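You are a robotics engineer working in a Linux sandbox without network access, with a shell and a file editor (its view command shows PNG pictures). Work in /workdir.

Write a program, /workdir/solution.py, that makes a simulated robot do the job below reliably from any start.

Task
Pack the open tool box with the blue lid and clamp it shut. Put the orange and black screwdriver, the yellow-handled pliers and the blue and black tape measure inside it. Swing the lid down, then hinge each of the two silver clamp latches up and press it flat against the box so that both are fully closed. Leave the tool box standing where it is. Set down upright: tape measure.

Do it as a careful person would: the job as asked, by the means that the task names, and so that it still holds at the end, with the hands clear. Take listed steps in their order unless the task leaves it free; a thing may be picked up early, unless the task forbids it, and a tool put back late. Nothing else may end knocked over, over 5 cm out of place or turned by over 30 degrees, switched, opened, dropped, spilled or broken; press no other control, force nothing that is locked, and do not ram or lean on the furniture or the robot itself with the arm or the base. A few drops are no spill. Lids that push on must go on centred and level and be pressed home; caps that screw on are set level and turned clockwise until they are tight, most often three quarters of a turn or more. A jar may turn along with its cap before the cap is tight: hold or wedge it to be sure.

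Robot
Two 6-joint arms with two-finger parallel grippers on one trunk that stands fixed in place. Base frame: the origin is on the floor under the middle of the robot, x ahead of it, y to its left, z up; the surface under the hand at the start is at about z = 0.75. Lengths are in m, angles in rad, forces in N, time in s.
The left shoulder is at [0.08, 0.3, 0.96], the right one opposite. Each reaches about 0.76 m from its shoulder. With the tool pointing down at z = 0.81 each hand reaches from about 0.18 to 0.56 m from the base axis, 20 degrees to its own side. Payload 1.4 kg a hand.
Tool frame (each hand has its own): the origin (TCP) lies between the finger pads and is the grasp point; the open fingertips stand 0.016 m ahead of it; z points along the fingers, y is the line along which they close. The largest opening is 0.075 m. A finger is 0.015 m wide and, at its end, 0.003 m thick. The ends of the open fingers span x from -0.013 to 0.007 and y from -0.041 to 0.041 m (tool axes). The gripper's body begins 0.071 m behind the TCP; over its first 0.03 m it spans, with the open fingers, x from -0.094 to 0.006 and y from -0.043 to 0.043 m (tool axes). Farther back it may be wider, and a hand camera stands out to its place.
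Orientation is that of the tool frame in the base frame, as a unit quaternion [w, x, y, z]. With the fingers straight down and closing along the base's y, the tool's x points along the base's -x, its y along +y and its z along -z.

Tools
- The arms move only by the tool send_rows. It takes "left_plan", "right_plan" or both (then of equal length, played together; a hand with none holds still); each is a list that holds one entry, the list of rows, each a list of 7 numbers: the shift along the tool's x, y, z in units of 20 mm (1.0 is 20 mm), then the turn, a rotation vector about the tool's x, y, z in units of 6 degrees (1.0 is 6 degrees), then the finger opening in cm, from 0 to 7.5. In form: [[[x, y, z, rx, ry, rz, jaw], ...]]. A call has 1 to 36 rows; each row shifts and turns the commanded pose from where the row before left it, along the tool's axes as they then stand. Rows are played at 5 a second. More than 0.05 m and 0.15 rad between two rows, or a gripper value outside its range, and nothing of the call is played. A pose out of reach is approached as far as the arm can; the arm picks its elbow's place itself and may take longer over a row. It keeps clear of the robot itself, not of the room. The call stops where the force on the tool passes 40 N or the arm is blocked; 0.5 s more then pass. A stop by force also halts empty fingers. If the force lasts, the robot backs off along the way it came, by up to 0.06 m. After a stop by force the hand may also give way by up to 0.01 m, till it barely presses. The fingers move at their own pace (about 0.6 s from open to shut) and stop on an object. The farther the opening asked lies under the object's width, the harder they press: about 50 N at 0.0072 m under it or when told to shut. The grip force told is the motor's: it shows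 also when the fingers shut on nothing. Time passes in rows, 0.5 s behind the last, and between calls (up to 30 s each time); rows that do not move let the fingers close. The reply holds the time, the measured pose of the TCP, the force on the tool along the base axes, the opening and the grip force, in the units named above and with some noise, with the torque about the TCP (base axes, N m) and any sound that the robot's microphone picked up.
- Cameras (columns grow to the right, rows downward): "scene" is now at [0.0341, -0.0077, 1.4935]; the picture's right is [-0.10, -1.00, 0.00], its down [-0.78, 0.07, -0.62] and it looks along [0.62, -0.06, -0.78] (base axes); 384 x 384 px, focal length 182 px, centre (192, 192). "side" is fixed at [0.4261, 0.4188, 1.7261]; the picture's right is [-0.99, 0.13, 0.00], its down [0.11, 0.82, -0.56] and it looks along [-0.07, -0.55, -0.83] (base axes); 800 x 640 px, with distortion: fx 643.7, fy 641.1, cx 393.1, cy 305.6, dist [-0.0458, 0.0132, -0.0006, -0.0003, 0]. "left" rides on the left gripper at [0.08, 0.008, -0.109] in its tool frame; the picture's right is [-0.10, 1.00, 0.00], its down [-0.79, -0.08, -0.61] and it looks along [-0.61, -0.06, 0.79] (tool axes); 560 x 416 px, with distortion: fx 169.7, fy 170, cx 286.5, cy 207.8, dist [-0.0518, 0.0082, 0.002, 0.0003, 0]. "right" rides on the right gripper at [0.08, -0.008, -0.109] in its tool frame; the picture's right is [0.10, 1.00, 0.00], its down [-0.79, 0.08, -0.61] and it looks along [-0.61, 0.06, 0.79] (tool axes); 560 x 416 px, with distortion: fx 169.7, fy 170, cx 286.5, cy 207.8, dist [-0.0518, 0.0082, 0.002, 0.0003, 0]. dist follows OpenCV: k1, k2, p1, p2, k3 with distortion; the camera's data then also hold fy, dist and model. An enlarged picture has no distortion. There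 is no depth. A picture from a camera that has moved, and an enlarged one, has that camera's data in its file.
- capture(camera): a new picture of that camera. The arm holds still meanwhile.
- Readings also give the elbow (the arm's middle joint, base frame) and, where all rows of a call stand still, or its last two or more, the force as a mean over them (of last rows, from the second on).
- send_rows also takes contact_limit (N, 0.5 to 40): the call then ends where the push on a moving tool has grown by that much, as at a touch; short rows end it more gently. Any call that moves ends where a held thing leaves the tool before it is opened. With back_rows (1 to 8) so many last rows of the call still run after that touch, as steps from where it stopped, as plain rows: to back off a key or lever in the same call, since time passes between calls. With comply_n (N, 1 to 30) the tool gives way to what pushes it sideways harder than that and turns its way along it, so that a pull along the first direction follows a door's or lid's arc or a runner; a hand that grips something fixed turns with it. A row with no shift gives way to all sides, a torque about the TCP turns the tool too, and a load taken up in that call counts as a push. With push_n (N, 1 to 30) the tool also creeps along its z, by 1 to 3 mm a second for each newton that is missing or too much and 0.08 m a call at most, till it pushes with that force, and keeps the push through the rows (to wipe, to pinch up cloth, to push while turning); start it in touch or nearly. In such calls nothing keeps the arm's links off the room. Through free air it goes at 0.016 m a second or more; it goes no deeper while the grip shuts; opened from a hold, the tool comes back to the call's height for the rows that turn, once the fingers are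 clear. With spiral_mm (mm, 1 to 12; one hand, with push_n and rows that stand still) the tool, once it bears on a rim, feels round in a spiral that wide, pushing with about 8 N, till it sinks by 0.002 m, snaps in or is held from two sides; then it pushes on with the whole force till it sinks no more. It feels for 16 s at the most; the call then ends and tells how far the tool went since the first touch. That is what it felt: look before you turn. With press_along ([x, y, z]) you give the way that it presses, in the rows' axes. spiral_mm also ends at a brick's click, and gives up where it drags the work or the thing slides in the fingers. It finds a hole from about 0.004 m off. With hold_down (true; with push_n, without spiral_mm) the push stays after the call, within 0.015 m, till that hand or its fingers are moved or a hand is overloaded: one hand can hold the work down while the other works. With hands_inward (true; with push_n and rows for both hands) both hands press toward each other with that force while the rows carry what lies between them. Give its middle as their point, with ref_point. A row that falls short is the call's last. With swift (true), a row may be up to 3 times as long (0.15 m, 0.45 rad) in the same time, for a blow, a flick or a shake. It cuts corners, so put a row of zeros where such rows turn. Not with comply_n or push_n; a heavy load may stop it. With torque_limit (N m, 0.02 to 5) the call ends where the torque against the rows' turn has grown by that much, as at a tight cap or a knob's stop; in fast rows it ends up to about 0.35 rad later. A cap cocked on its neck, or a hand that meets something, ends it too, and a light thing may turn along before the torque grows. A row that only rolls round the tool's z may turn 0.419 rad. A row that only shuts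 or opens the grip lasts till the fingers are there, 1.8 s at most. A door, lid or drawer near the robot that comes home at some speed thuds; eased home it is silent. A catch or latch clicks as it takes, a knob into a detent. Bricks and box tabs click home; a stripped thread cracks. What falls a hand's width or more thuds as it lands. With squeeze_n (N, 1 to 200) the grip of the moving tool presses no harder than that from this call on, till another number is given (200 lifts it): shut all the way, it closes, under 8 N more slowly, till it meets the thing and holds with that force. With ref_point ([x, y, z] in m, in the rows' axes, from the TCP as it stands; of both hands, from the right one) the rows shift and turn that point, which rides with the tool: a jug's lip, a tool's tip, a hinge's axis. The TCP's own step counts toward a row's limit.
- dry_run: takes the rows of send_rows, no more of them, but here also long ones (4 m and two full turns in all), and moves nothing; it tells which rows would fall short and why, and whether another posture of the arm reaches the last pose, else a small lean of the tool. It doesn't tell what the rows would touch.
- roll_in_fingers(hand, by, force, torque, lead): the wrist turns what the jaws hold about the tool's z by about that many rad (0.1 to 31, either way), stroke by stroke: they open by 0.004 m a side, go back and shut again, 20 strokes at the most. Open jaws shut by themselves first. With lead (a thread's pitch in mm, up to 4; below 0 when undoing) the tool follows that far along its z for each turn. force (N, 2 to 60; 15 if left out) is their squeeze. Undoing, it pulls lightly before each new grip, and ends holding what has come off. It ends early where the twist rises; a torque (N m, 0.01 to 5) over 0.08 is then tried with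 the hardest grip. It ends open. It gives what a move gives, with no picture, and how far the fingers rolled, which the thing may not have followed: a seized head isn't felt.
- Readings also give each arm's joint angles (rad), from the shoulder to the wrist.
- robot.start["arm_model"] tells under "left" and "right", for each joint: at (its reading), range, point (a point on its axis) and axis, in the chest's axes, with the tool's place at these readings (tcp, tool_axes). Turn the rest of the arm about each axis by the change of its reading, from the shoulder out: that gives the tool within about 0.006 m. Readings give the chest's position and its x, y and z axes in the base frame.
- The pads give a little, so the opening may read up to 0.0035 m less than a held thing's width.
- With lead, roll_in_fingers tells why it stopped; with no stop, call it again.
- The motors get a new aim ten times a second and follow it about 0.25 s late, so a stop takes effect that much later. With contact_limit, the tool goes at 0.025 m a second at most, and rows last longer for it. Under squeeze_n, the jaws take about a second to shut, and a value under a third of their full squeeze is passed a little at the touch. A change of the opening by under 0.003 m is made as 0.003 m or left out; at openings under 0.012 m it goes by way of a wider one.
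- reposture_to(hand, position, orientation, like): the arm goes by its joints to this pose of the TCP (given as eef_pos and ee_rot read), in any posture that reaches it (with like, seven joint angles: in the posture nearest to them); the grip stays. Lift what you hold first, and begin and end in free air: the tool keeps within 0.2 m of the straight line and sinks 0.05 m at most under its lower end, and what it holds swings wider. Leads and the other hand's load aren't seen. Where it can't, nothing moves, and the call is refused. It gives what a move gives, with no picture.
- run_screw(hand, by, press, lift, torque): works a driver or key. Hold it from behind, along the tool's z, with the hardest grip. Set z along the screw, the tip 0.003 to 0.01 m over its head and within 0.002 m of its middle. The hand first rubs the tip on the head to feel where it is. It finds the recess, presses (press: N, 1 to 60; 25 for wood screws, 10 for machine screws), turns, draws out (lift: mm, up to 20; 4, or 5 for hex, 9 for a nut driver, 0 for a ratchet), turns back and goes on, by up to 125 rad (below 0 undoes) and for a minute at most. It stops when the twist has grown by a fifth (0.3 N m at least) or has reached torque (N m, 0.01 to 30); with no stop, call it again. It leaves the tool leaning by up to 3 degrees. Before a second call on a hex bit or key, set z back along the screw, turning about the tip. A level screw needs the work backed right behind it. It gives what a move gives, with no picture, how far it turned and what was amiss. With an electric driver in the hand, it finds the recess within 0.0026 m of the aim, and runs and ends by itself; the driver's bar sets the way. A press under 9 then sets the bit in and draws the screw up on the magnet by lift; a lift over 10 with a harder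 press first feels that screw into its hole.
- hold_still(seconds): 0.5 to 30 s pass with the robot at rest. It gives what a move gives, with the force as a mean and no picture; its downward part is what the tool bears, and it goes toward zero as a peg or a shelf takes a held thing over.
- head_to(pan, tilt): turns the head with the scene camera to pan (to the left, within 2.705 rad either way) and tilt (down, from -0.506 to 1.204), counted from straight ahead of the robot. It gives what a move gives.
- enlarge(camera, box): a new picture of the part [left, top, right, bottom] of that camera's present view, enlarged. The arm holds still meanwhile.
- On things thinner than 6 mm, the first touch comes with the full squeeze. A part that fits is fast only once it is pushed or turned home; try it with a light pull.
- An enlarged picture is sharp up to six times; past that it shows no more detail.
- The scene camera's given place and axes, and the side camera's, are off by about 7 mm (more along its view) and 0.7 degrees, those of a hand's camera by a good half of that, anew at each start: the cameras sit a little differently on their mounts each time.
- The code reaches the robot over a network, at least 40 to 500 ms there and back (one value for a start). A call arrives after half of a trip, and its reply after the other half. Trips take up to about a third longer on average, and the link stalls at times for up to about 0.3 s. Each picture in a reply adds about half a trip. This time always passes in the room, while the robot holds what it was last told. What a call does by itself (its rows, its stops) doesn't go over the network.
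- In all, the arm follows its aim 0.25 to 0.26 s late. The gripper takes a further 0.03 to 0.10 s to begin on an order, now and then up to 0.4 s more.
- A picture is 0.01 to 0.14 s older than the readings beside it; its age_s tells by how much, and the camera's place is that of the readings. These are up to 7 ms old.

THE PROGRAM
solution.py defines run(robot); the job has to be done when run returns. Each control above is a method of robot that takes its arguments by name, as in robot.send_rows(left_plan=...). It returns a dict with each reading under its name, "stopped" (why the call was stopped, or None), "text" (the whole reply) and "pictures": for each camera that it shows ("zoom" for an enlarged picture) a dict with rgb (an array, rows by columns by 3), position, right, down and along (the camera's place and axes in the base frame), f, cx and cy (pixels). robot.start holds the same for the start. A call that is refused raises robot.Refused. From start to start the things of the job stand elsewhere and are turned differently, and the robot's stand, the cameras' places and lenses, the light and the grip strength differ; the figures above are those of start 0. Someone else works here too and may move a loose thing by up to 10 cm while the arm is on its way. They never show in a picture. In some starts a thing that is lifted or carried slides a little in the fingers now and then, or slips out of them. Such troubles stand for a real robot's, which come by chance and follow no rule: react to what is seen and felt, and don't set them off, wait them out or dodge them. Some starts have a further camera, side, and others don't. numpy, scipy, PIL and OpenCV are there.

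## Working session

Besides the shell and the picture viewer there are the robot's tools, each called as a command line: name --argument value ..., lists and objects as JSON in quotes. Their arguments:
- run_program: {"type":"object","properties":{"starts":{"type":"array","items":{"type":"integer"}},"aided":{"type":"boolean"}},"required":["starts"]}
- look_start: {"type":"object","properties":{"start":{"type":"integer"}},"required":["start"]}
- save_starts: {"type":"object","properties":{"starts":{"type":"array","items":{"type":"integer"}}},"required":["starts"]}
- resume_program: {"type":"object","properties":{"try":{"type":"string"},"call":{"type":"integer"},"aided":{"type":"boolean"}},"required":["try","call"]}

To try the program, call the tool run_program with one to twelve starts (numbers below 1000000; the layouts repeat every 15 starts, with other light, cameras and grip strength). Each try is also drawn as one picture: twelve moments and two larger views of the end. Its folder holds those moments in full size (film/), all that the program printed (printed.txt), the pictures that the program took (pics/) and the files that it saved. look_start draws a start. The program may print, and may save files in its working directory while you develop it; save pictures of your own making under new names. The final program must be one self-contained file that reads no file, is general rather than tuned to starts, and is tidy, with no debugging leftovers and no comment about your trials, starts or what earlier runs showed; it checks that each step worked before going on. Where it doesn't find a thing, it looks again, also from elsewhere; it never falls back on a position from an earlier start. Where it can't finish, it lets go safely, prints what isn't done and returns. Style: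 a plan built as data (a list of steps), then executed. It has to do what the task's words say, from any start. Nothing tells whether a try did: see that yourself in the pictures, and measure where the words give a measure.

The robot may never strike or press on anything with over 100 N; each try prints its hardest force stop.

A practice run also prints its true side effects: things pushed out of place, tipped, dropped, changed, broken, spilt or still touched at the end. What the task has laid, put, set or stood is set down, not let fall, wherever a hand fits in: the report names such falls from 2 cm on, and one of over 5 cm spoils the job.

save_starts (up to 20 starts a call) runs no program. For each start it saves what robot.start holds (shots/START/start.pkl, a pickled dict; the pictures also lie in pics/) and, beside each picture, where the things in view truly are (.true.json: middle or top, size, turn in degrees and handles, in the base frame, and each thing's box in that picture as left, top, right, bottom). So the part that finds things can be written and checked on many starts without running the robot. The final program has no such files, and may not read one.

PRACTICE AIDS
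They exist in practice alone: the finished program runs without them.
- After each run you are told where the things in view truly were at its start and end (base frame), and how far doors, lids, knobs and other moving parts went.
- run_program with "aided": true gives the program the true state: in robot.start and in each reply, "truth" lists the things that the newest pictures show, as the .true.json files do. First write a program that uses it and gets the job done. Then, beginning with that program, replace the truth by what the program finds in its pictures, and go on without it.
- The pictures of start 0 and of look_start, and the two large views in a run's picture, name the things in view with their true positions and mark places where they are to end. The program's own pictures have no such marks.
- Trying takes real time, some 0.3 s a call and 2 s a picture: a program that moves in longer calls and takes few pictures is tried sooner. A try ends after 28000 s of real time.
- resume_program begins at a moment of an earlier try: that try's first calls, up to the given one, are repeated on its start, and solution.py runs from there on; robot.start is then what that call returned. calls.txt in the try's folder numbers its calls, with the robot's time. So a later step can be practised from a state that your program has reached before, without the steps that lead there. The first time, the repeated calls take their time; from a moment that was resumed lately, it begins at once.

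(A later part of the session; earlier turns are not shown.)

```bash
cd /workdir && cat parts/60_planning.py parts/70_scene.py
```

```text
# ---------------------------------------------------------------------------------------------
# Planning
# ---------------------------------------------------------------------------------------------

def search(cost, bounds, count, climbers):
    """The cheapest point within the bounds that ever fewer climbers, with ever shorter steps, find."""
    random = np.random.default_rng(0)
    low, high = np.array(bounds, float).T
    points = random.uniform(low, high, (count, len(low)))
    costs = cost(points)
    for stride, keep in zip(np.geomspace(0.15, 0.008, 14), np.geomspace(climbers, 2, 14).astype(int)):
        points = points[np.argsort(costs)[:keep], None]
        steps = random.normal(size=(keep, max(12, 3 * climbers // keep), len(low)))
        steps[:, 0] = 0
        tries = np.clip(points + stride * (high - low) * steps, low, high)
        costs = cost(tries.reshape(-1, len(low))).reshape(keep, -1)
        points, costs = tries[np.arange(keep), costs.argmin(axis=1)], costs.min(axis=1)
    return points[costs.argmin()]


def shortfall(*ratings):
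    """A cost that grows as ratings fall below ample."""
    return sum(np.maximum(1.4 - rating, 0) ** 2 for rating in ratings)


def route(arm, start, goal, obstacles, opening):
    """Poses that lead from start to goal: up and out, across above the table's clutter, down and in."""
    share = np.linspace(0, 1, 11)[1:, None]

    def paths(points):
        first, last = (nudged(end, part[:, :3], part[:, 3:] @ np.eye(3)[:2])[:, None]
                       for end, part in ((start, points[:, :5]), (goal, points[:, 5:10])))
        by, spin = difference(first, last)
        long_way = points[:, None, 13:] > 0.8
        spin = spin * np.where(long_way, 1 - 2 * np.pi / np.linalg.norm(spin + 1e-9, axis=2, keepdims=True), 1)
        across = nudged(first, share * by + np.sin(np.pi * share) * points[:, None, 10:13], share * spin)
        legs = [nudged(a, *(share[1::2] * d for d in difference(a, b))) for a, b in ((start, first), (last, goal))]
        return np.concatenate([legs[0], across, legs[1]], axis=1), np.linalg.norm(spin[:, 0], axis=1)

    def cost(points):
        poses, spin = paths(points)
        ground = TABLE + np.array([0.0] * 4 + [0.07] * 11 + [0.0] * 5)
        room = arm.room(poses, obstacles, opening, ground[:, None])
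        room = np.minimum(room, np.where(ground > TABLE, poses[..., 2, 3] - ground, 1))
        length = np.linalg.norm(np.diff(poses[..., :3, 3], axis=1), axis=2).sum(axis=1)
        length += np.linalg.norm(points[:, :3], axis=1) / 5
        turning = spin + np.abs(points[:, [3, 4, 8, 9]]).sum(axis=1)
        return shortfall(arm.margin(poses) / 0.15, room / 0.025).sum(axis=1) + 12 * length + 0.8 * turning

    via = [(-0.06, 0.06), (-0.06, 0.06), (0, 0.2), (-0.35, 0.35), (-0.35, 0.35)]
    best = search(cost, via + via + [(-0.12, 0.12), (-0.12, 0.12), (0, 0.12), (0, 1)], count=300, climbers=12)
    path = paths(best[None])[0][0]
    ends = np.array([start, goal])
    if (arm.margin(path).min() < min(arm.margin(ends).min(), 0.05) - 0.05
            or arm.room(path, obstacles, opening).min() < min(arm.room(ends, obstacles, opening).min(), 0.005) - 0.005):
        raise Trouble(f'no clear way for the {arm.side} arm')
    return path


def plan_views(arm, box, solids, obstacles, count):
    """A round of roomy poses from which the hand's camera sees the box, in postures as unlike as can be."""
    spots, pitch, roll, spin = np.split(np.random.default_rng(0).uniform(
        [-0.36, -0.3, 0.1, -0.9, -0.7, -2.5], [0.2, 0.15, 0.33, 0.3, 0.7, 2.5], (20000, 6)), [3, 4, 5], axis=1)
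    tools = pose(carry(box, spots)) @ turn(Y, pitch[:, 0]) @ turn(X, roll[:, 0]) @ turn(Z, spin[:, 0]) @ DOWN
    corners = np.vstack([solid.corners for solid in solids[:2]])
    right, down, along = np.moveaxis(carry(inverse(tools @ arm.mount) @ box, corners), -1, 0)
    in_view = (np.abs(right) < 1.5 * along) & (down < 0.5 * along) & (down > -1.15 * along)
    tools = tools[(in_view.mean(axis=1) > 0.8) & (arm.margin(tools) > 0.3) & (tools[:, 0, 3] > 0.28)]
    tools = np.array([arm.pose, *tools[arm.room(tools, obstacles, WIDE) > 0.04]])
    joints = arm.kinematics.joints(tools) * [2, 2, 2, 1, 1, 0.5]
    apart = np.linalg.norm(joints - joints[:, None], axis=2)
    chosen = [0, 1 + apart[0, 1:].argmin()]
    while len(chosen) <= count:
        chosen.append(1 + apart[chosen[1:], 1:].min(axis=0).argmax())
    for k in range(1, count):
        chosen[k:] = sorted(chosen[k:], key=apart[chosen[k - 1]].__getitem__)
    return tools[chosen[1:]]


def grasps(thing, grip, points):
    """The tool's pose in the thing's frame as it closes, and as it holds, from (flip, tilt, lean, twist, along)."""
    flip, tilt, lean, twist, along = points[:, :5].T
    spot, hand = grip.spot @ shift(along), turn(Y, tilt) @ turn(Z, flip) @ shift(z=0.016) @ DOWN
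    if thing.upright:
        # Flat sides line up with the pads, so the closing fingers rock the thing onto its outer edge.
        edge = shift(y=-np.sign(lean) * grip.width / 2)
        return edge @ turn(X, lean) @ inverse(edge) @ spot @ hand, spot @ hand
    # The lower fingertip goes down to the table, and the closing fingers take the twist out.
    depth = grip.spot[2, 3] - 0.005 * np.abs(np.sin(tilt)) - grip.opening / 2 * np.abs(np.sin(lean))
    hand = turn(X, lean) @ shift(z=-depth / np.cos(lean)) @ hand
    return spot @ turn(Z, twist) @ hand, spot @ hand


@dataclass
class Transfer:
    """A way to move a thing: the grasp in its frame, and where it is to rest and the tool to be for that."""
    thing: Thing
    grip: Grip
    arm: Arm
    grasp: np.ndarray
    held: np.ndarray
    rest: np.ndarray
    release: np.ndarray
    rating: float
    cost: float


def plan_transfer(thing, grip, arm, flip, place, obstacles, area, bounds, merit):
    """The best grasp of a thing at its place, together with a resting pose within bounds in the area's frame.

    Without a place, any grasp will do. merit(rests) gives a further rating and a cost of resting poses.
    """
    limits = np.array([(flip, flip), (-45 * DEG, 45 * DEG), *((-most, most) for most in grip.leeway),
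                       *bounds, (-4, 4), (-grip.rock, grip.rock)])
    dislikes = np.array([0, 0.12, 0.1, 0.25, 0.1, 0, 0, 0, 0.05]) / (limits[:, 1] ** 2 + 1e-12)

    def judge(points):
        grasp, held = grasps(thing, grip, points)
        x, y, yaw, rock = points[:, 5:].T
        rest = area @ shift(x, y) @ turn(Z, yaw)
        release = rest @ grip.spot @ turn(X, rock) @ inverse(grip.spot) @ held
        rest_rating, rest_cost = merit(rest)
        ratings = [arm.rating(release, obstacles, grip.loose),
                   arm.margin(moved(release, 0.12 * Z)) / 0.25 + 0.7,
                   clearance(carry(rest, thing.balls[:, :3]), thing.balls[:, 3], obstacles) / 0.015, rest_rating]
        if place is not None:
            ratings.append(arm.rating(place @ grasp, obstacles, grip.opening, 0.01 * thing.upright))
        cost = shortfall(*ratings) + points ** 2 @ dislikes + rest_cost + grip.drawback
        return grasp, held, rest, release, np.min(ratings, axis=0), cost

    best = search(lambda points: judge(points)[-1], limits, count=3000, climbers=50)
    return Transfer(thing, grip, arm, *(value[0] for value in judge(best[None])))


def plan_packing(arms, thing, place, obstacles, box, later, bare):
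    """A transfer into the box or, where no grasp serves both ends, to the table for a better grasp.

    later: the things whose berths are to stay free. bare(points) tells where the table is free.
    """
    reserved = [Obstacle(box, *other.berth, (-RIM, RIM)) for other in later]

    def options(start, area, bounds, merit):
        transfers = [plan_transfer(thing, grip, arm, flip, start, obstacles, area, bounds, merit)
                     for grip in thing.grips for arm in arms for flip in (0, np.pi)]
        return sorted(transfers, key=lambda transfer: transfer.cost)

    def in_box(rest):
        centres = carry(rest, thing.balls[:, :3])
        off_berth = (centres.mean(axis=1) - carry(box, [*np.mean(thing.berth, axis=1), 0]))[:, :2]
        return 1.2 + clearance(centres, thing.balls[:, 3], reserved) / 0.02, 40 * dot(off_berth, off_berth)

    floor, inside = box @ shift(z=WALL), [(-BOX_X, BOX_X), (-BOX_Y, BOX_Y)]
    direct = options(place, floor, inside, in_box)[0]
    if direct.rating > 0.7:
        return direct
    sequels = options(None, floor, inside, in_box)[:3]

    def on_table(rest):
        onward = [np.minimum(sequel.rating, sequel.arm.rating(rest @ sequel.grasp, obstacles, sequel.grip.opening))
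                  - (sequel.cost - sequels[0].cost) for sequel in sequels]
        covered = 1 - bare(carry(rest, thing.balls[:, :3] * [1.2, 2, 0]))
        return np.minimum(np.max(onward, axis=0), 2 - 8 * covered.mean(axis=1)), 0

    staged = options(place, box, [(-0.26, 0.12), (-0.32, -0.13)], on_table)[0]
    return staged if staged.rating > direct.rating + 0.15 else direct


def plan_sweep(arms, poses, choices, bounds, obstacles, opening):
    """The arm and the run of poses, from a family poses(points), that has most reach and room.

    A point begins with one of the choices; its other numbers lie within bounds, best in their middle.
    """
    def best(arm, choice):
        def cost(points):
            off_middle = (points[:, len(choice):] - np.mean(bounds, axis=1)) / np.ptp(bounds, axis=1)
            return shortfall(arm.rating(poses(points), obstacles, opening).min(axis=1)) + dot(off_middle, off_middle)

        point = search(cost, [(value, value) for value in choice] + bounds, count=100, climbers=4)[None]
        return cost(point)[0], arm, poses(point)[0]

    _, arm, sweep = min((best(arm, choice) for arm in arms for choice in choices), key=lambda option: option[0])
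    if arm.rating(sweep, obstacles, opening).min() < 0:
        raise Trouble('neither arm can get there')
    return arm, sweep


def by_fingertip(tip, flip):
    """The pose of a wide open hand whose lower fingertip has a given pose, with y toward the upper one."""
    return tip @ shift(0, WIDE / 2, -0.016) @ turn(Z, flip)


def lid_sweep(box, lid, points):
    """Open fingers astride an end of the lid, from its angle down, from (end, flip, slant, dip, radius).

    The lid comes to rest on the lower finger, whose tip ends just above the box's rim.
    """
    end, flip, slant, dip, radius = points.T[..., None]
    gap = (WIDE - LID_THICK) / 2
    angles = np.linspace(lid, (gap + 0.004) / radius[:, 0], 13, axis=1)
    tips = (lid_frame(angles) @ shift(end * (BOX_X - 0.02), -radius, -gap) @ turn(Z, np.pi / 2 + end * (np.pi / 2 - slant))
            @ turn(Y, dip * np.cos(angles)) @ facing(np.zeros(3), X, Y))
    return box @ by_fingertip(tips, flip)


def lifting_sweep(box, side, latch, points):
    """A pinch on the edges of a latch that swings it up, from (flip, first pitch, last pitch, yaw)."""
    flip, first, last, yaw = points.T[..., None]
    share = np.linspace(0, 1, 7)
    spots = carry(latch_frame(side, latch + share * (LATCH_RAISED - latch)), [0, -0.0095, 0.045])[:, 0]
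    return (box @ pose(spots) @ turn(Z, yaw) @ turn(-X, first + share * (last - first))
            @ facing(-0.007 * Y, Y, -Z) @ turn(Z, flip))


def clamping_sweep(box, side, points):
    """The lower fingertip slides in under a raised latch's lip while the upper one goes over the lid."""
    flip, pitch = points.T[..., None]
    ys, zs, flatter = np.array([(-0.175, 0.119, 5 * DEG), (-0.134, 0.12, 5 * DEG), (-0.119, 0.128, 0)]).T
    tips = shift(side * LATCH_X, ys, zs) @ turn(-X, pitch - flatter) @ facing(np.zeros(3), Y, -X)
    return box @ by_fingertip(tips, flip)


# ---------------------------------------------------------------------------------------------
# The scene
# ---------------------------------------------------------------------------------------------

def within_reach(points):
    return np.linalg.norm(points[..., :2], axis=-1) < 1.1


class Scene:
    """Where the tool box and the things are. The head's camera, levelled on the box, sets the frame."""

    def __init__(self, robot):
        self.robot = robot
        self.box, self.lid, self.latches = None, LID_OPEN, {-1: LATCH_OPEN, 1: LATCH_OPEN}
        self.places = {}
        self.picture, self.window, self.camera_error = None, None, np.eye(4)

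    def solids(self):
        return tool_box(self.lid, self.latches)

    def box_screens(self):
        return [solid.placed(self.box) for solid in [block(*wall) for wall in WALLS] + self.solids()[1:]]

    def thing_screens(self, but=None):
        return [solid.placed(place) for thing, place in self.places.items() if thing is not but for solid in thing.solids]

    def obstacles(self, but=None):
        return box_obstacles(self.box, self.lid, self.latches) + [
            obstacle for thing, place in self.places.items() if thing is not but
            for obstacle in thing_obstacles(thing, place)]

    def beyond_walls(self, points):
        """How far points lie outside the box, as seen from above."""
        return Obstacle(self.box, (-BOX_X, BOX_X), (-BOX_Y, BOX_Y), (-1, 1)).distance(points)

    def inside(self, thing):
        return thing in self.places and self.beyond_walls(self.places[thing][:3, 3]) < 0

    def resting(self, place):
        """The pose that a thing comes to rest in, on the table or the box's floor, from a pose just above."""
        ground = TABLE + WALL * (self.beyond_walls(place[:3, 3]) < 0)
        return shift(*place[:2, 3], ground) @ turn(Z, heading(place))

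    def bare(self, points):
        """How surely the table shows, and nothing else, at these points."""
        return self.picture.read(self.picture.maps['light'], self.picture.pixels(points))

    def find_box(self, screens):
        """Looks about for the open box, then sets the window on it and levels the camera."""
        pan, tilt = self.robot.start['head pan, tilt']
        mark = ('blue', carry(lid_frame(self.lid), [0, -BOX_Y, LID_THICK / 2])[0])
        for more_pan, more_tilt in ((0, 0), (0.5, -0.1), (-0.5, -0.1)):
            self.robot.head_to(pan=pan + more_pan, tilt=tilt + more_tilt)
            whole = Picture(self.robot.capture(camera='scene')['pictures']['scene'])
            fit = best_of(search_picture(whole, self.solids(), mark, TABLE, within_reach, screens), least=4.5)
            if fit:
                break
        else:
            raise Trouble('the tool box is nowhere to be seen')
        self.box = fit.pose
        around = whole.pixels(carry(self.box @ turn(Z, np.arange(12) * 30 * DEG), [0.45, 0, 0])[:, 0])
        self.window = np.clip([around.min(axis=0), around.max(axis=0)], 0, whole.size).astype(int).ravel().tolist()
        self.look(screens)
        seen = Fit(self.picture, self.solids(), self.box, [0.007] * 3 + [0.012] * 3, screens, self.picture.camera)
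        self.camera_error = self.box @ inverse(seen.pose)

    def look(self, screens):
        """Takes a picture, and finds the box and the angle of its lid in it."""
        self.picture = Picture(self.robot.enlarge(camera='scene', box=self.window)['pictures']['zoom'])
        self.picture.camera = self.camera_error @ self.picture.camera
        fits = {lid: Fit(self.picture, tool_box(lid, self.latches), self.box, ON_TABLE, screens, reach=0.03)
                for lid in np.linspace(0, LID_OPEN, 8)}
        lid = max(fits, key=lambda lid: fits[lid].support)
        if fits[lid].support < 0.3:
            raise Trouble('the tool box does not show clearly')
        self.lid, self.box = lid, Fit(self.picture, tool_box(lid, self.latches), fits[lid].pose, ON_TABLE, screens, reach=0.01).pose

    def find(self, thing, picture, screens):
        """Searches a picture for a thing in the box or around it. Tells whether it is there."""
        grounds = ((TABLE + WALL, lambda points: self.beyond_walls(points) < 0),
                   (TABLE, lambda points: np.abs(self.beyond_walls(points) - 0.16) < 0.17))
        screens = self.box_screens() + screens
        fit = best_of((fit for ground, allowed in grounds
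                       for fit in search_picture(picture, thing.solids, thing.mark, ground, allowed, screens)), least=2.5)
        expected = self.places.pop(thing, None)
        if fit and expected is not None:
            fit = best_of([Fit(picture, thing.solids, expected, ON_TABLE, screens)], least=0.85 * fit.merit) or fit
        if fit:
            self.places[thing] = fit.pose
        return fit is not None
```

```bash
cd /workdir && cat parts/80_job.py debug.py; cat lg.sh off.py show.py sub.py t.py
```

```text
# ---------------------------------------------------------------------------------------------
# The job
# ---------------------------------------------------------------------------------------------

class Job:
    """The actions that the plan is made of. Each begins with both arms at rest."""

    def __init__(self, robot):
        self.arms = [Arm(robot, side) for side in ('left', 'right')]
        self.scene = Scene(robot)
        self.packed, self.clamped = set(), set()

    def screens(self):
        return [screen for arm in self.arms for screen in arm.screens()]

    def sight(self, arm, but=None):
        return arm.sight(self.scene.solids(), self.scene.box, self.scene.thing_screens(but))

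    def travel(self, arm, goal, opening, look):
        """Takes a hand to a goal. It looks before the way gets tight, and again at the goal."""
        obstacles = self.scene.obstacles()
        path = route(arm, arm.pose, goal, obstacles, opening)
        roomy = arm.room(path, obstacles, opening) > 0.03
        split = max(np.nonzero(roomy)[0], default=0) + 1
        arm.move(*path[:split])
        look()
        arm.settle(path[split - 1], tolerance=0.004, rounds=2)
        if split < len(path):
            arm.move(*path[split:], step=0.015)
        arm.settle(goal, tolerance=0.003, rounds=2)
        return look()

    def stand_back(self):
        """Brings both hands, open and empty, to rest, and takes a look at the scene."""
        for arm in self.arms:
            if len(arm.load):
                arm.put_down()
            if np.linalg.norm(difference(arm.pose, arm.rest)[0]) > 0.05:
                arm.lag[:] = arm.error[:] = 0
                if self.scene.box is None:
                    arm.move(moved(arm.pose, 0.1 * Z), arm.rest)
                else:
                    arm.move(*route(arm, arm.pose, arm.rest, self.scene.obstacles(), arm.opening))
                arm.grip(WIDE)
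        if self.scene.box is None:
            self.scene.find_box(self.screens())
        self.scene.look(self.screens())
        for thing in THINGS:
            if thing not in self.packed:
                if self.scene.find(thing, self.scene.picture, self.screens()) and self.scene.inside(thing):
                    self.packed.add(thing)

    def calibrate(self, arm):
        """Shows the box to a hand's camera from several sides. That counts only if the box stays put."""
        scene, box, sightings = self.scene, self.scene.box, 0
        arm.calibration = Calibration(arm.kinematics, arm.mount)
        for view in plan_views(arm, box, scene.solids(), scene.obstacles(), count=7):
            arm.move(*route(arm, arm.pose, view, scene.obstacles(), WIDE), step=0.04)
            sightings += arm.learn(scene.solids(), box, scene.thing_screens())
        self.stand_back()
        arm.calibrated = sightings >= 4 and np.linalg.norm(difference(box, scene.box)[0]) < 0.004

    def pack(self, thing):
        """Takes a thing into the box, or to a place on the table from where it can be taken there."""
        scene = self.scene
        if thing not in scene.places:
            raise Trouble(f'the {thing.name} is nowhere to be seen')
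        later = [other for other in THINGS if other is not thing and other not in self.packed]
        transfer = plan_packing(self.arms, thing, scene.places[thing], scene.obstacles(thing), scene.box, later, scene.bare)
        if transfer.rating < 0:
            raise Trouble(f'the {thing.name} is out of reach')
        origin = self.pick(transfer)
        try:
            self.put(transfer, transfer.release)
        except Trouble:
            if transfer.arm.holds(transfer.grip):
                self.put(transfer, origin)
            raise

    def pick(self, transfer):
        """Grips a thing and lifts it a little. Gives the pose at which the hand could set it down again."""
        thing, grip, arm, places = transfer.thing, transfer.grip, transfer.arm, self.scene.places
        planned = places[thing]

        def look():
            picture = self.sight(arm)
            guesses = moved(places[thing], 0.012 * np.array([0 * X, X, -X, Y, -Y]))
            fit = best_fit(picture, thing.solids, guesses, ON_TABLE, arm.screens() + self.scene.box_screens(), reach=0.012)
            by, spin = difference(planned, fit.pose)
            if fit.support < 0.35 or np.linalg.norm(by) > 0.03 or np.linalg.norm(spin) > 15 * DEG:
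                raise Trouble(f'the {thing.name} is not where it was')
            places[thing] = fit.pose

        arm.jaw = grip.opening
        self.travel(arm, moved(planned @ transfer.grasp, 0.045 * Z), grip.opening, look)
        place = places.pop(thing)
        grasp = place @ transfer.grasp
        if thing.upright:
            arm.settle(moved(grasp, 0.04 * Z))
            arm.move(grasp, step=0.008)
            arm.settle(grasp)
        else:
            arm.lower(grasp)
        arm.load = np.column_stack([carry(inverse(transfer.held), thing.balls[:, :3]), thing.balls[:, 3]])
        arm.grip(0, force=12, rows=6)
        arm.grip(0)
        if not arm.holds(grip):
            arm.let_go(grip.opening)
            raise Trouble(f'the fingers missed the {thing.name}')
        arm.move(moved(grasp, 0.03 * Z), step=0.008)
        return place @ transfer.held if thing.upright else grasp

    def put(self, transfer, release):
        thing, grip, arm = transfer.thing, transfer.grip, transfer.arm

        def look():
            held = [solid.placed(arm.pose @ inverse(transfer.held)) for solid in thing.solids]
            arm.sight(self.scene.solids(), self.scene.box, self.scene.thing_screens() + held)
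            if not arm.holds(grip):
                raise Trouble(f'the {thing.name} has slipped out of the fingers')

        self.travel(arm, moved(release, 0.03 * Z), grip.width, look)
        arm.lower(release)
        if arm.pose[2, 3] > release[2, 3] + 0.015:
            raise Trouble(f'the {thing.name} does not get down to its place')
        place = arm.pose @ inverse(transfer.held)
        self.scene.places[thing] = self.scene.resting(place)
        arm.let_go(grip.loose)

    def shut_lid(self):
        scene = self.scene
        obstacles = [Obstacle(scene.box, (-BOX_X, BOX_X), (-BOX_Y, BOX_Y), (0, RIM - 0.02))]
        arm, sweep = plan_sweep(self.arms, partial(lid_sweep, scene.box, scene.lid),
                                [(end, flip) for end in (-1, 1) for flip in (0, np.pi)],
                                [(0, 45 * DEG), (15 * DEG, 33 * DEG), (0.14, 0.18)], obstacles, WIDE)
        entry = sweep[0] @ shift(z=-0.05)
        self.travel(arm, entry, WIDE, partial(self.sight, arm))
        arm.settle(entry)
        arm.move(sweep[0], step=0.01)
        arm.settle(sweep[0], tolerance=0.003, rounds=2)
        for stretch in np.split(sweep[1:], [4, 7, 10]):
            arm.move(*stretch, step=0.008)
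            arm.settle(stretch[-1], tolerance=0.003, rounds=2)
        away = -unit(sweep[-1][:3, 2] * [1, 1, 0])
        arm.move(moved(sweep[-1], 0.04 * away), step=0.003)
        arm.move(moved(sweep[-1], 0.08 * away + 0.02 * Z), step=0.01)
        scene.lid = 0

    def raise_latch(self, side):
        scene = self.scene
        obstacles = [Obstacle(scene.box, (-BOX_X, BOX_X), (0.01 - BOX_Y, BOX_Y), (0, RIM + LID_THICK))]
        arm, sweep = plan_sweep(self.arms, partial(lifting_sweep, scene.box, side, scene.latches[side]), [(0,), (np.pi,)],
                                [(20 * DEG, 80 * DEG), (20 * DEG, 70 * DEG), (-10 * DEG, 10 * DEG)], obstacles, 0.064)
        entry = sweep[0] @ shift(z=-0.035)
        arm.jaw = 0.064
        self.travel(arm, entry, arm.jaw, partial(self.sight, arm))
        arm.settle(entry)
        arm.move(sweep[0], step=0.008)
        arm.settle(sweep[0])
        arm.grip(0, force=6, rows=8)
        if abs(arm.opening - 0.04) < 0.006:
            for stretch in np.split(sweep[1:], 3):
                arm.move(*stretch, step=0.005)
                arm.settle(stretch[-1], tolerance=0.003, rounds=2)
            scene.latches[side] = LATCH_RAISED
        arm.grip(0.064, rows=4)
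        arm.move(arm.pose @ shift(z=-0.04), step=0.01)

    def clamp_latch(self, side):
        scene = self.scene
        arm, sweep = plan_sweep(self.arms, partial(clamping_sweep, scene.box, side), [(0,), (np.pi,)],
                                [(31 * DEG, 39 * DEG)], [], WIDE)
        self.travel(arm, sweep[0], WIDE, partial(self.sight, arm))
        arm.settle(sweep[0])
        for goal in sweep[1:]:
            arm.move(goal, step=0.005)
            arm.settle(goal, tolerance=0.002, rounds=2)
        for force in (8, 14, 20, 26, 33, 40):
            arm.grip(0, force=force, rows=5)
            if 'click' in arm.text:
                self.clamped.add(side)
                scene.latches[side] = 0
                break
        arm.grip(WIDE, rows=4)
        arm.move(*sweep[1::-1], step=0.008)


@dataclass
class Step:
    title: str
    action: Callable[[], None]
    done: Callable[[], bool]
    attempts: int = 4


def build_plan(job):
    scene = job.scene
    plan = [Step('find the tool box', job.stand_back, lambda: scene.box is not None)]
    plan += [Step(f'calibrate the {arm.side} arm', partial(job.calibrate, arm), lambda arm=arm: arm.calibrated, 2)
             for arm in job.arms]
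    plan += [Step(f'put the {thing.name} in the box', partial(job.pack, thing), partial(job.packed.__contains__, thing), 6)
             for thing in THINGS]
    plan += [Step('swing the lid down', job.shut_lid, lambda: scene.lid == 0)]
    for side, name in ((-1, 'left'), (1, 'right')):
        plan += [Step(f'hinge the {name} latch up', partial(job.raise_latch, side),
                      lambda side=side: scene.latches[side] < 30 * DEG),
                 Step(f'press the {name} latch flat', partial(job.clamp_latch, side), partial(job.clamped.__contains__, side))]
    return plan


def carry_out(job, step):
    """Tries a step until its check holds. Tells whether it does."""
    for _ in range(step.attempts):
        for part in (step.action, job.stand_back):
            try:
                part()
            except Trouble as trouble:
                print(f'While trying to {step.title}: {trouble}.')
        if step.done():
            return True
    return False


def run(robot):
    job = Job(robot)
    plan = build_plan(job)
    for index, step in enumerate(plan):
        if not (step.done() or carry_out(job, step)):
            print('Not done: ' + '; '.join(left.title for left in plan[index:]) + '.')
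            return
    print('The tool box is packed and clamped shut.')


# ======================= development only =======================
import pickle as _pk, sys as _sys, time as _time
np.set_printoptions(precision=4, suppress=True, linewidth=200)
_D = dict(n=0, truth={}, clock=0)
def _mm(a, b):
    s, r = difference(a, b); return 'mm %s deg %s' % ((s * 1e3).round(1), (r / DEG).round(1))
def _truth(name, key='centre'):
    return _D['truth'].get((name, key))
def _tbox():
    t = _truth('tool box', 'top')
    lid = _truth('tool box lid')
    if lid is None: return None
    ax = np.array(lid['axis']); yaw = np.arctan2(-ax[1], -ax[0])
    return pose([*lid['pivot'][:2], TABLE]) @ turn(Z, yaw) @ shift(y=-.102)
def _state():
    o = []
    B = _tbox()
    if B is None: return ''
    o.append('box %s %.0f' % (B[:2, 3].round(3), heading(B) / DEG))
    for n in ('tool box lid', 'left tool box latch', 'right tool box latch'):
        if _truth(n): o.append('%.1f' % _truth(n)['now'])
    for n in ('cross screwdriver', 'pliers', 'tape measure'):
        t = _truth(n)
        if t: o.append('%s %s y%.0f t%.0f' % (n[:4], (carry(inverse(B), t['centre'])[0] * 1e3).round().astype(int), wrap(t['yaw'] * DEG - heading(B)) / DEG, t['tilt']))
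    return ' | '.join(o)
class _Proxy:
    def __init__(s, r): s.r, s.start, s.Refused = r, r.start, r.Refused; s.note(r.start)
    def note(s, rep):
        _D['clock'] = rep.get('clock', _D['clock'])
        tr = rep.get('truth') or []
        for t in (tr['things'] if isinstance(tr, dict) else tr):
            _D['truth'][t['name'], 'top' if 'top' in t else 'centre'] = t
    def __getattr__(s, name):
        def call(**k):
            rep = getattr(s.r, name)(**k); s.note(rep); _D['calls'] = _D.get('calls', 0) + 1
            if name in ('capture', 'enlarge'): _D['pic'] = next(iter(rep['pictures'].values()))
            if name == 'send_rows':
                odd = [l for l in rep['text'].splitlines() if not l.startswith(('left_', 'right_', 'clock', 'chest', 'head'))]
                odd = [l for l in odd if l.strip() and 'rows played' not in l and 'stops so far' not in l]
                if odd and any(w in ' '.join(odd) for w in ('heard', 'reach', 'stop', 'short', 'clear', 'itself')): _log('TEXT', ' / '.join(l for l in odd if 'joints allow' not in l)[:200])
            return rep
        return call
def _wrap(cls, name, after=None, before=None):
    old = getattr(cls, name) if isinstance(cls, type) else cls[name]
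    def new(*a, **k):
        if before: before(*a, **k)
        r = old(*a, **k)
        if after: after(r, *a, **k)
        return r
    if isinstance(cls, type): setattr(cls, name, new)
    else: cls[name] = new
def _keep(tag, **k):
    _D['n'] += 1; name = '%03d_%s.pkl' % (_D['n'], tag)
    _pk.dump(dict(pic=_D['pic'], truth=dict(_D['truth']), **k), open(name, 'wb')); return name
_LOG = open('log.txt', 'w')
def _log(*a): print('[%d %.0fs]' % (_D.get('calls', 0), _D['clock']), *a, file=_LOG, flush=True)
_print = print
def print(*a, **k):
    _print(*a, **k)
    if 'file' not in k: _print('>>', *a, file=_LOG, flush=True)
def _S(job): return dict(box=job.scene.box, lid=job.scene.lid, latches=dict(job.scene.latches), places={t.name: p for t, p in job.scene.places.items()})
def _A(arm): return dict(side=arm.side, tool=arm.pose, reading=arm.reading, opening=arm.opening, mount=arm.calibration.mount, amounts=arm.calibration.amounts)
def _fit_done(r, *a, **k): _D['fit'] = r
_wrap(globals(), 'best_fit', _fit_done)
_wrap(globals(), 'best_of', lambda r, *a, **k: _D.update(best=r))
_wrap(Fit, '__init__', lambda r, fit, *a, **k: _D.update(last=fit))
def _inhand(arm):
    if not len(arm.load): return ''
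    th, T = _D['thing'], _D['T']; t = _truth({'screwdriver': 'cross screwdriver'}.get(th.name, th.name))
    if not t: return ''
    exp = arm.pose @ inverse(T.held); mid = {'screwdriver': (.056, 0, .0155), 'pliers': (0, 0, .008), 'tape measure': (0, 0, .033)}[th.name]
    return 'INHAND off %s tilt %.0f vs %.0f yaw %.0f vs %.0f' % (((carry(inverse(exp), t['centre'])[0] - mid) * 1e3).round(), t['tilt'], np.arccos(exp[2, 2].clip(-1, 1)) / DEG, t['yaw'], heading(exp) / DEG)
def _sight(pic, arm, solids, frame, screens=()):
    f = _D['last']
    _log(_keep('sight', camera=pic.camera, **_A(arm), **_S(_D['job'])), arm.side, 'sup %.2f n %d' % (f.support, f.count), 'err', (arm.error[0] * 1e3).round(1), (arm.error[1] / DEG).round(1), _inhand(arm))
def _presight(arm, *a, **k): _D['was'] = arm.pose
_wrap(Arm, 'sight', _sight)
def _learnt(r, arm, *a):
    f, n, c = _D['fit'], _D['last'], arm.calibration
    _log(_keep('learn', camera=arm.pose @ c.mount, **_A(arm), **_S(_D['job'])), arm.side, r, 'sup %.2f n %d fing %.2f n %d' % (f.support, f.count, n.support, n.count), 'chg', _mm(_D['was'], arm.pose), 'base', (c.base * 1e3).round(), 'off', (c.offsets / DEG).round(1), 'mnt', ((c.mount - arm.mount)[:3, 3] * 1e3).round(1))
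_wrap(Arm, 'learn', _learnt, _presight)
def _rel(p): l = inverse(_D['job'].scene.box) @ p; return '%s y%.0f' % ((l[:3, 3] * 1e3).round().astype(int), heading(l) / DEG)
def _found(r, scene, thing, picture, screens):
    f = _D['best']; _log('  find', thing.name, r, f and 'sup %.2f n %d %s' % (f.support, f.count, _rel(f.pose)))
_wrap(Scene, 'find', _found)
_wrap(Scene, 'look', lambda r, scene, screens: _log(_keep('scene', camera=scene.picture.camera, hands=[_A(a) for a in _D['job'].arms], **_S(_D['job'])), 'box', scene.box[:2, 3].round(3), '%.1f lid %.0f' % (heading(scene.box) / DEG, scene.lid / DEG), '\n      TRUE', _state()))
def _settled(r, arm, goal, *a, **k): _log('  settle', _mm(goal, arm.pose), 'lag', (arm.lag[0] * 1e3).round())
#_wrap(Arm, 'settle', _settled)
def _lowered(r, arm, goal, **k): _log('  lowered', _mm(goal, arm.pose), 'aim-read', ((arm.aim - arm.reading)[:3, 3] * 1e3).round())
_wrap(Arm, 'lower', _lowered)
_wrap(Arm, 'grip', lambda r, arm, opening, force=200, rows=3: _log('  grip', opening, force, '-> %.4f' % arm.opening))
def _planned(T, arms, thing, *a): _D.update(T=T, thing=thing); _log('PLAN', thing.name, 'grip', thing.grips.index(T.grip), T.arm.side, 'rating %.2f' % T.rating, 'z', T.grasp[:3, 2].round(2), 'y', T.grasp[:3, 1].round(2), 'rest', _rel(T.rest))
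_wrap(globals(), 'plan_packing', _planned)
def _swept(r, arms, poses, choices, bounds, obstacles, opening):
    l = inverse(_D['job'].scene.box) @ r[1]; _log('SWEEP', r[0].side, 'rating %.2f' % r[0].rating(r[1], obstacles, opening).min(), 'z', l[0][:3, 2].round(2), l[-1][:3, 2].round(2), 'x', l[-1][:3, 0].round(2))
_wrap(globals(), 'plan_sweep', _swept)
_wrap(globals(), 'carry_out', None, lambda job, step: _log('=====', step.title))
def _init(r, job, robot): _D['job'] = job
_wrap(Job, '__init__', _init)
_run = run
def run(robot):
    _run(_Proxy(robot)); _log('END', _state())
#!/bin/bash
# lg.sh run  : log without calibration noise
awk '/===== put the screw/{p=1} p' runs/$1/log.txt | grep -v "grip 0.075\|find .* True" | cut -c1-${2:-200}
# offline harness: rebuild scene/arms from a *_scene.pkl
exec(open('/workdir/show.py').read().split("if __name__")[0].replace("# python3","#"))
for f in('50_arm','60_planning','70_scene','80_job'): exec(open('/workdir/parts/%s.py'%f).read())
class R0: start=start(0)
def tbox(d):
    lid=d['truth'][('tool box lid','centre')]; ax=np.array(lid['axis']); yaw=np.arctan2(-ax[1],-ax[0])
    return pose([*lid['pivot'][:2],TABLE])@turn(Z,yaw)@shift(y=-.102)
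def rebuild(f):
    d,p=loadp(f); job=Job(R0); sc=job.scene; sc.box,sc.lid,sc.latches,sc.picture=d['box'],d['lid'],d['latches'],p
    sc.places={TN[n]:v for n,v in d['places'].items()}
    for a,h in zip(job.arms,d['hands']):
        a.reading,a.opening,a.calibrated=h['reading'],h['opening'],True
        if 'amounts' in h: a.calibration.adopt(h['amounts'])
    return d,p,job
def rel(B,T): l=inverse(B)@T; return '%s y%.0f'%((l[:3,3]*1e3).round().astype(int),heading(l)/DEG)
# python3 show.py out cols k file.pkl...   overlays of believed models
from dev import *
TN={t.name:t for t in THINGS}
def loadp(f):
    d=pickle.load(open(f,'rb')); p=Picture(d['pic'],d.get('camera')); return d,p
def overlay(f,k):
    d,p=loadp(f); im=canvas(p,k,.5)
    if 'box' in d:
        sc=hand_screens(d['tool'],d['opening']) if 'tool' in d else []
        draw(im,p,tool_box(d['lid'],d['latches']),d['box'],k,screens=sc)
        for n,pl in d['places'].items(): draw(im,p,TN[n].solids,pl,k,(0,255,0),sc)
    if 'tool' in d:
        p.camera=d['tool']@d['mount']; draw(im,p,fingers(d['opening']),d['tool'],k,(255,0,255))
    cv2.putText(im,f.split('/')[-1][:-4],(5,16),0,.6,(0,0,255),2); return im
if __name__=='__main__':
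    cv2.imwrite(sys.argv[1],stack([overlay(f,float(sys.argv[3])) for f in sys.argv[4:]],int(sys.argv[2])))
def sub(f,a,b):
    f=f if '.' in f else __import__('glob').glob('/workdir/parts/%s_*.py'%f)[0]
    s=open(f).read(); assert s.count(a)==1,(f,a,s.count(a)); open(f,'w').write(s.replace(a,b))
# python3 t.py layout[:j4deg] ...   offline planner test on nominal places
from off import *
rel0={SCREWDRIVER:shift(-.231,-.15)@turn(Z,-np.pi/2),PLIERS:shift(-.231,.194)@turn(Z,-np.pi/2),TAPE:shift(-.231,0)@turn(Z,-np.pi/2)}
def mkarms(j4=0,j6=0):
    arms=[Arm(R0,s) for s in('left','right')]
    for a in arms:
        a.calibrated=True; a.calibration.adopt(np.r_[.0037*j4,0,0,0,0,0,j4*DEG,0,j6*DEG,np.zeros(6)]/Calibration.SPREAD)
    return arms
def bare(B): return lambda p:(carry(inverse(B),p.reshape(-1,3))[:,0].reshape(p.shape[:-1])>-.33)*(p[...,0]>.13)*1.
def trial(arms,B,places,tag,things=THINGS,routes=True):
    for th in things:
      for n in range(3):
        obs=box_obstacles(B,LID_OPEN,{-1:LATCH_OPEN,1:LATCH_OPEN})+[o for t,p in places.items() if t is not th for o in thing_obstacles(t,p)]
        t0=time.time(); T=plan_packing(arms,th,places[th],obs,B,THINGS[THINGS.index(th)+1:],bare(B)); a=T.arm
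        o='%s %s g%d %s r %.2f c %.2f z %s y %s rest %s %.0fs'%(tag,th.name[:4],th.grips.index(T.grip),a.side,T.rating,T.cost,T.grasp[:3,2].round(2),T.grasp[:3,1].round(2),rel(B,T.rest),time.time()-t0)
        for nm,p,q,w in(('in',a.rest,moved(places[th]@T.grasp,.045*Z),T.grip.opening),('carry',moved(places[th]@T.grasp,.025*Z),moved(T.release,.03*Z),T.grip.width),('out',moved(T.release,.04*Z),a.rest,T.grip.loose))[:3*routes]:
            b=th.balls; a.load=np.c_[carry(inverse(T.held),b[:,:3]),b[:,3]] if nm=='carry' else np.zeros((0,4))
            try: path=route(a,p,q,obs,w); o+=' | m%.2f r%.0f'%(a.margin(path).min(),1e3*a.room(path,obs,w).min())
            except Trouble as e: o+=' | '+nm+' FAIL'
        print(o,flush=True); places[th]=T.rest
        if T.rest[2,3]>.752 or T.rating<0: break
if __name__=='__main__':
  for arg in sys.argv[1:]:
    s,j4=(list(map(int,arg.split(':')))+[0])[:2]; B=planar(*LAY[s],-45)
    trial(mkarms(j4),B,{t:B@r for t,r in rel0.items()},arg)
```

```bash
cd /workdir && ./lg.sh 020_start7 220 | head -80; ./lg.sh 020_start12 220 | head -70
```

```text
[48 134s] ===== put the screwdriver in the box
[48 134s] PLAN screwdriver grip 0 right rating 1.34 z [-0.67 -0.12 -0.73] y [ 0.13 -0.99  0.04] rest [105  38   4] y179
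[50 143s] 022_sight.pkl right sup 0.84 n 88 err [ 1.1 -0.4 -1.6] [-0.1 -0.   0.1] 
[53 146s] 023_sight.pkl right sup 0.64 n 74 err [ 1.2 -0.3 -1.9] [-0.1  0.   0. ] 
[62 155s]   lowered mm [ 1.3 -0.1  1.5] deg [ 0.4 -0.6 -0.4] aim-read [-1.  1. -9.]
[63 158s]   grip 0 12 -> 0.0360
[64 160s]   grip 0 200 -> 0.0325
[67 168s] 024_sight.pkl right sup 0.00 n 0 err [0. 0. 0.] [0. 0. 0.] INHAND off [-13.  -6.   1.] tilt 15 vs 23 yaw 130 vs 134
[69 169s] 025_sight.pkl right sup 0.00 n 0 err [0. 0. 0.] [0. 0. 0.] INHAND off [-13.  -6.  -1.] tilt 16 vs 25 yaw 130 vs 134
[76 176s]   lowered mm [ 2.7 -1.   7.5] deg [-0.  -0.6 -0.2] aim-read [-0.  0. -4.]
[77 178s]   grip 0.049 200 -> 0.0488
[81 187s] 026_scene.pkl box [ 0.582 -0.085] -45.1 lid 105 
      TRUE box [ 0.587 -0.092] -45 | 105.0 | 90.0 | 90.0 | cros [58 57 19] y177 t22 | plie [-238  200    8] y-90 t1 | tape [-231    0   33] y-90 t1
[81 187s] ===== put the pliers in the box
[81 187s] PLAN pliers grip 1 left rating 1.13 z [-0.06  0.12 -0.99] y [ 0.11 -0.99 -0.12] rest [-257 -194    0] y127
[83 199s] 027_sight.pkl left sup 0.97 n 29 err [ 2.6 -0.9  3.2] [0.  0.  0.1] 
[88 204s] 028_sight.pkl left sup 1.00 n 30 err [ 2.4 -0.9  3.2] [0.  0.1 0.1] 
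[97 212s]   lowered mm [0.  0.5 0.5] deg [-0.2  0.1 -0.5] aim-read [ -2.   0. -15.]
[98 215s]   grip 0 12 -> 0.0143
[99 216s]   grip 0 200 -> 0.0138
[102 225s] 029_sight.pkl left sup 0.17 n 35 err [0. 0. 0.] [0. 0. 0.] INHAND off [ -5. -18.  -3.] tilt 7 vs 2 yaw 80 vs 81
[104 227s] 030_sight.pkl left sup 0.32 n 37 err [0. 0. 0.] [0. 0. 0.] INHAND off [ -6. -17.  -4.] tilt 7 vs 1 yaw 81 vs 82
[113 235s]   lowered mm [-2.3  1.5 10.2] deg [ 0.2  0.5 -0.2] aim-read [ 1.  1. -5.]
[114 237s]   grip 0.028 200 -> 0.0275
[118 247s] 031_scene.pkl box [ 0.582 -0.085] -45.1 lid 105 
      TRUE box [ 0.587 -0.092] -45 | 105.0 | 90.0 | 90.0 | cros [58 57 19] y177 t22 | plie [-251 -184    8] y125 t1 | tape [-231    0   33] y-90 t1
[118 247s] PLAN pliers grip 0 right rating 1.10 z [-0.23 -0.   -0.97] y [ 0.05  1.   -0.02] rest [  9 -10   4] y168
[120 257s] 032_sight.pkl right sup 0.59 n 44 err [0.9 1.6 1.3] [-0.1 -0.   0.1] 
[122 258s] 033_sight.pkl right sup 0.53 n 51 err [1.2 1.1 1.2] [-0.1 -0.   0.1] 
[128 264s]   lowered mm [ 0.1 -0.  18.4] deg [0.  0.3 0.2] aim-read [ -3.  -2. -22.]
[129 270s]   grip 0 12 -> 0.0000
[130 271s]   grip 0 200 -> 0.0000
[131 280s]   grip 0.07 200 -> 0.0185
>> While trying to put the pliers in the box: the fingers missed the pliers.
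[135 296s] 034_scene.pkl box [ 0.582 -0.085] -45.1 lid 105 
      TRUE box [ 0.587 -0.092] -45 | 105.0 | 90.0 | 90.0 | cros [58 57 19] y177 t22 | plie [  60 -388  232] y55 t29 | tape [-231    0   33] y-90 t1
[135 296s] PLAN pliers grip 0 right rating 1.18 z [ 0.67  0.03 -0.74] y [-0.04  1.   -0.01] rest [ 23 -12   4] y7
[137 304s] 035_sight.pkl right sup 0.90 n 59 err [-0.9  1.3  0.5] [ 0.2 -0.1  0.1] 
>> While trying to put the pliers in the box: the pliers is not where it was.
[140 315s] 036_scene.pkl box [ 0.582 -0.085] -45.1 lid 105 
      TRUE box [ 0.587 -0.092] -45 | 105.0 | 90.0 | 90.0 | cros [58 57 19] y177 t22 | plie [  61 -390  236] y56 t11 | tape [-231    0   33] y-90 t1
[140 315s] PLAN pliers grip 0 right rating 1.03 z [-0.68  0.01 -0.73] y [ 0.01 -1.   -0.02] rest [11 -8  4] y177
[142 323s] 037_sight.pkl right sup 0.81 n 53 err [-0.4  2.4  1. ] [0.2 0.  0. ] 
>> While trying to put the pliers in the box: the pliers is not where it was.
[145 335s] 038_scene.pkl box [ 0.582 -0.085] -45.1 lid 105 
      TRUE box [ 0.587 -0.092] -45 | 105.0 | 90.0 | 90.0 | cros [58 57 19] y177 t22 | plie [  61 -390  236] y55 t8 | tape [-231    0   33] y-90 t1
[145 335s]   find pliers False None
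>> While trying to put the pliers in the box: the pliers is nowhere to be seen.
[146 335s] 039_scene.pkl box [ 0.582 -0.085] -45.1 lid 105 
      TRUE box [ 0.587 -0.092] -45 | 105.0 | 90.0 | 90.0 | cros [58 57 19] y177 t22 | plie [  61 -390  236] y55 t8 | tape [-231    0   33] y-90 t1
[146 335s] PLAN pliers grip 0 right rating 1.03 z [-0.68  0.01 -0.73] y [ 0.01 -1.   -0.02] rest [11 -8  4] y177
[148 344s] 040_sight.pkl right sup 0.88 n 51 err [-0.8  1.7  1. ] [0.2 0.  0.1] 
>> While trying to put the pliers in the box: the pliers is not where it was.
[151 355s] 041_scene.pkl box [ 0.582 -0.085] -45.1 lid 105 
      TRUE box [ 0.587 -0.092] -45 | 105.0 | 90.0 | 90.0 | cros [58 57 19] y177 t22 | plie [  60 -389  237] y54 t6 | tape [-231    0   33] y-90 t1
>> Not done: put the pliers in the box; put the tape measure in the box; swing the lid down; hinge the left latch up; press the left latch flat; hinge the right latch up; press the right latch flat.
[151 355s] END box [ 0.587 -0.092] -45 | 105.0 | 90.0 | 90.0 | cros [58 57 19] y177 t22 | plie [  60 -389  237] y54 t6 | tape [-231    0   33] y-90 t1
[50 150s] ===== put the screwdriver in the box
[50 150s] PLAN screwdriver grip 0 right rating 1.26 z [-0.14  0.23 -0.96] y [ 0.48 -0.83 -0.27] rest [-44  48   4] y-13
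[52 160s] 022_sight.pkl right sup 0.68 n 65 err [-1.2  1.5 -1.4] [-0.1 -0.   0.1] 
[55 163s] 023_sight.pkl right sup 0.73 n 55 err [-0.   2.9 -2.9] [-0.1  0.   0.1] 
>> While trying to put the screwdriver in the box: the screwdriver is not where it was.
[58 171s] 024_scene.pkl box [ 0.621 -0.062] -45.0 lid 105 
      TRUE box [ 0.622 -0.056] -45 | 105.0 | 90.0 | 90.0 | cros [-280 -143   15] y-87 t0 | plie [-237  199    8] y-90 t1 | tape [-231    0   33] y-90 t1
[58 171s] PLAN screwdriver grip 0 right rating 1.27 z [-0.16  0.22 -0.96] y [ 0.38 -0.89 -0.26] rest [-42  51   4] y-11
[60 180s] 025_sight.pkl right sup 0.63 n 52 err [ 1.1 -1.6 -0.4] [-0.1 -0.  -0.1] 
[63 182s] 026_sight.pkl right sup 0.67 n 49 err [ 1.7 -1.6 -1.1] [ 0.   0.  -0.2] 
[71 190s]   lowered mm [-0.5 -0.6  4.4] deg [-0.4  0.   0.6] aim-read [ -1.  -1. -13.]
[72 194s]   grip 0 12 -> 0.0350
[73 196s]   grip 0 200 -> 0.0342
[76 202s] 027_sight.pkl right sup 0.88 n 73 err [ 0.6  0.6 -2.5] [-0.1  0.  -0.1] INHAND off [-8. -2.  3.] tilt 17 vs 18 yaw -62 vs -56
[80 206s] 028_sight.pkl right sup 1.00 n 21 err [ 2.   0.4 -1.6] [-0.4 -0.2 -0. ] INHAND off [-9. -2.  2.] tilt 19 vs 21 yaw -62 vs -56
[88 214s]   lowered mm [4.7 2.  2.8] deg [ 1.  -1.2  0. ] aim-read [ -3.  -0. -13.]
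[89 216s]   grip 0.049 200 -> 0.0490
[93 227s] 029_scene.pkl box [ 0.621 -0.062] -45.0 lid 105 
      TRUE box [ 0.622 -0.056] -45 | 105.0 | 90.0 | 90.0 | cros [11 43 19] y-18 t0 | plie [-237  199    8] y-90 t1 | tape [-231    0   33] y-90 t1
[93 227s] ===== put the pliers in the box
[93 227s] PLAN pliers grip 1 left rating 0.87 z [-0.21  0.15 -0.97] y [ 0.11 -0.98 -0.18] rest [-246 -244    0] y164
[95 239s] 030_sight.pkl left sup 0.96 n 28 err [ 1.8 -1.3  2.9] [ 0.2 -0.   0. ] 
[99 243s] 031_sight.pkl left sup 0.96 n 26 err [ 0.7 -1.6  2.3] [0.  0.1 0. ] 
[107 252s]   lowered mm [0.4 0.3 1.9] deg [ 0.1 -0.1 -0.6] aim-read [ -3.  -1. -11.]
[108 254s]   grip 0 12 -> 0.0154
[109 256s]   grip 0 200 -> 0.0146
[112 265s] 032_sight.pkl left sup 0.68 n 25 err [ 2.1  2.3 -1.3] [ 0.1  0.1 -0.1] INHAND off [ -3. -13.  -3.] tilt 6 vs 4 yaw 118 vs 118
[116 268s] 033_sight.pkl left sup 0.67 n 30 err [ 0.4  0.8 -2.2] [ 0.1  0.1 -0.3] INHAND off [ -2. -12.  -2.] tilt 7 vs 5 yaw 119 vs 119
[127 279s]   lowered mm [-2.5 -0.7  4.2] deg [-0.3  0.9 -0.4] aim-read [  5.  -0. -11.]
[128 280s]   grip 0.028 200 -> 0.0277
[132 291s] 034_scene.pkl box [ 0.621 -0.062] -45.0 lid 105 
      TRUE box [ 0.622 -0.056] -45 | 105.0 | 90.0 | 90.0 | cros [11 43 19] y-18 t0 | plie [-236 -237    8] y163 t1 | tape [-231    0   33] y-90 t1
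[132 291s] PLAN pliers grip 2 right rating 0.84 z [ 0.52  0.18 -0.84] y [-0.16 -0.94 -0.3 ] rest [ 18 -26   4] y-3
[134 301s] 035_sight.pkl right sup 0.42 n 24 err [0. 0. 0.] [0. 0. 0.] 
[136 302s] 036_sight.pkl right sup 0.62 n 16 err [-0.4  1.  -1.1] [ 0.  -0.   0.1] 
[145 311s]   lowered mm [-0.3  0.4  4.8] deg [ 1.1  0.9 -0.3] aim-read [  1.  -0. -11.]
[146 315s]   grip 0 12 -> 0.0000
[147 316s]   grip 0 200 -> 0.0000
[148 318s]   grip 0.028 200 -> 0.0277
>> While trying to put the pliers in the box: the fingers missed the pliers.
[152 328s] 037_scene.pkl box [ 0.621 -0.062] -45.0 lid 105 
      TRUE box [ 0.622 -0.056] -45 | 105.0 | 90.0 | 90.0 | cros [11 43 19] y-18 t0 | plie [-236 -237    8] y162 t1 | tape [-231    0   33] y-90 t1
[152 328s] PLAN pliers grip 2 right rating 0.82 z [ 0.33  0.25 -0.91] y [-0.03 -0.96 -0.28] rest [  8 -23   4] y-1
[154 338s] 038_sight.pkl right sup 0.79 n 48 err [ 3.4 -0.9 -2.5] [-0.1 -0.  -0.2] 
[156 339s] 039_sight.pkl right sup 0.69 n 45 err [ 3.2 -1.1 -2.8] [-0.1 -0.  -0.1] 
[165 348s]   lowered mm [-0.4 -1.2  1.4] deg [-1.6 -1.  -0.1] aim-read [ -1.  -0. -11.]
[166 351s]   grip 0 12 -> 0.0137
[167 353s]   grip 0 200 -> 0.0132
[170 360s] 040_sight.pkl right sup 0.76 n 90 err [-0.6  1.6 -2. ] [-0.  -0.1  0.1] INHAND off [-75.  17.   1.] tilt 7 vs 7 yaw 128 vs -46
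[174 367s] TEXT stopped in row 2 (right hand): the arm was blocked; the commanded pose is now the measured one
[176 372s] 041_sight.pkl right sup 0.05 n 60 err [0. 0. 0.] [0. 0. 0.] INHAND off [-72.  22.   2.] tilt 24 vs 2 yaw 121 vs -51
[179 374s] 042_sight.pkl right sup 0.03 n 61 err [0. 0. 0.] [0. 0. 0.] INHAND off [-72.  22.   1.] tilt 22 vs 0 yaw 121 vs -51
[188 383s]   lowered mm [ 0.2 -0.7  5.2] deg [-0.9 -1.1  0.3] aim-read [  9.   6. -11.]
[189 384s]   grip 0.028 200 -> 0.0274
>> While trying to put the pliers in the box: the right arm stopped: stopped in row 2 (right hand): the arm was blocked; the commanded pose is now the measured one.
>> While trying to put the pliers in the box: the tool box does not show clearly.
[193 395s] PLAN pliers grip 2 right rating 0.87 z [ 0.36  0.17 -0.92] y [-0.14 -0.96 -0.23] rest [  7 -23   4] y-0
[195 404s] 043_sight.pkl right sup 0.03 n 62 err [0. 0. 0.] [0. 0. 0.] 
[197 406s] 044_sight.pkl right sup 0.03 n 62 err [0. 0. 0.] [0. 0. 0.] 
[205 414s]   lowered mm [-0.4 -0.9  4.4] deg [-0.7 -0.8 -0.1] aim-read [  6.   6. -14.]
[206 418s]   grip 0 12 -> 0.0132
[207 419s]   grip 0 200 -> 0.0129
[210 425s] 045_sight.pkl right sup 0.00 n 62 err [0. 0. 0.] [0. 0. 0.] INHAND off [-76.  17.   1.] tilt 9 vs 12 yaw 129 vs -45
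[214 431s] TEXT stopped in row 2 (right hand): the arm was blocked; the commanded pose is now the measured one
[216 437s] 046_sight.pkl right sup 0.03 n 59 err [0. 0. 0.] [0. 0. 0.] INHAND off [-72.  20.   5.] tilt 22 vs 2 yaw 119 vs -54
[219 439s] 047_sight.pkl right sup 0.03 n 62 err [0. 0. 0.] [0. 0. 0.] INHAND off [-72.  20.   5.] tilt 20 vs 0 yaw 119 vs -54
[225 445s]   lowered mm [ 0.1 -0.4  2.7] deg [-0.9 -0.7  0.3] aim-read [10.  7. -9.]
[226 447s]   grip 0.028 200 -> 0.0277
>> While trying to put the pliers in the box: the right arm stopped: stopped in row 2 (right hand): the arm was blocked; the commanded pose is now the measured one.
>> While trying to put the pliers in the box: the tool box does not show clearly.
```

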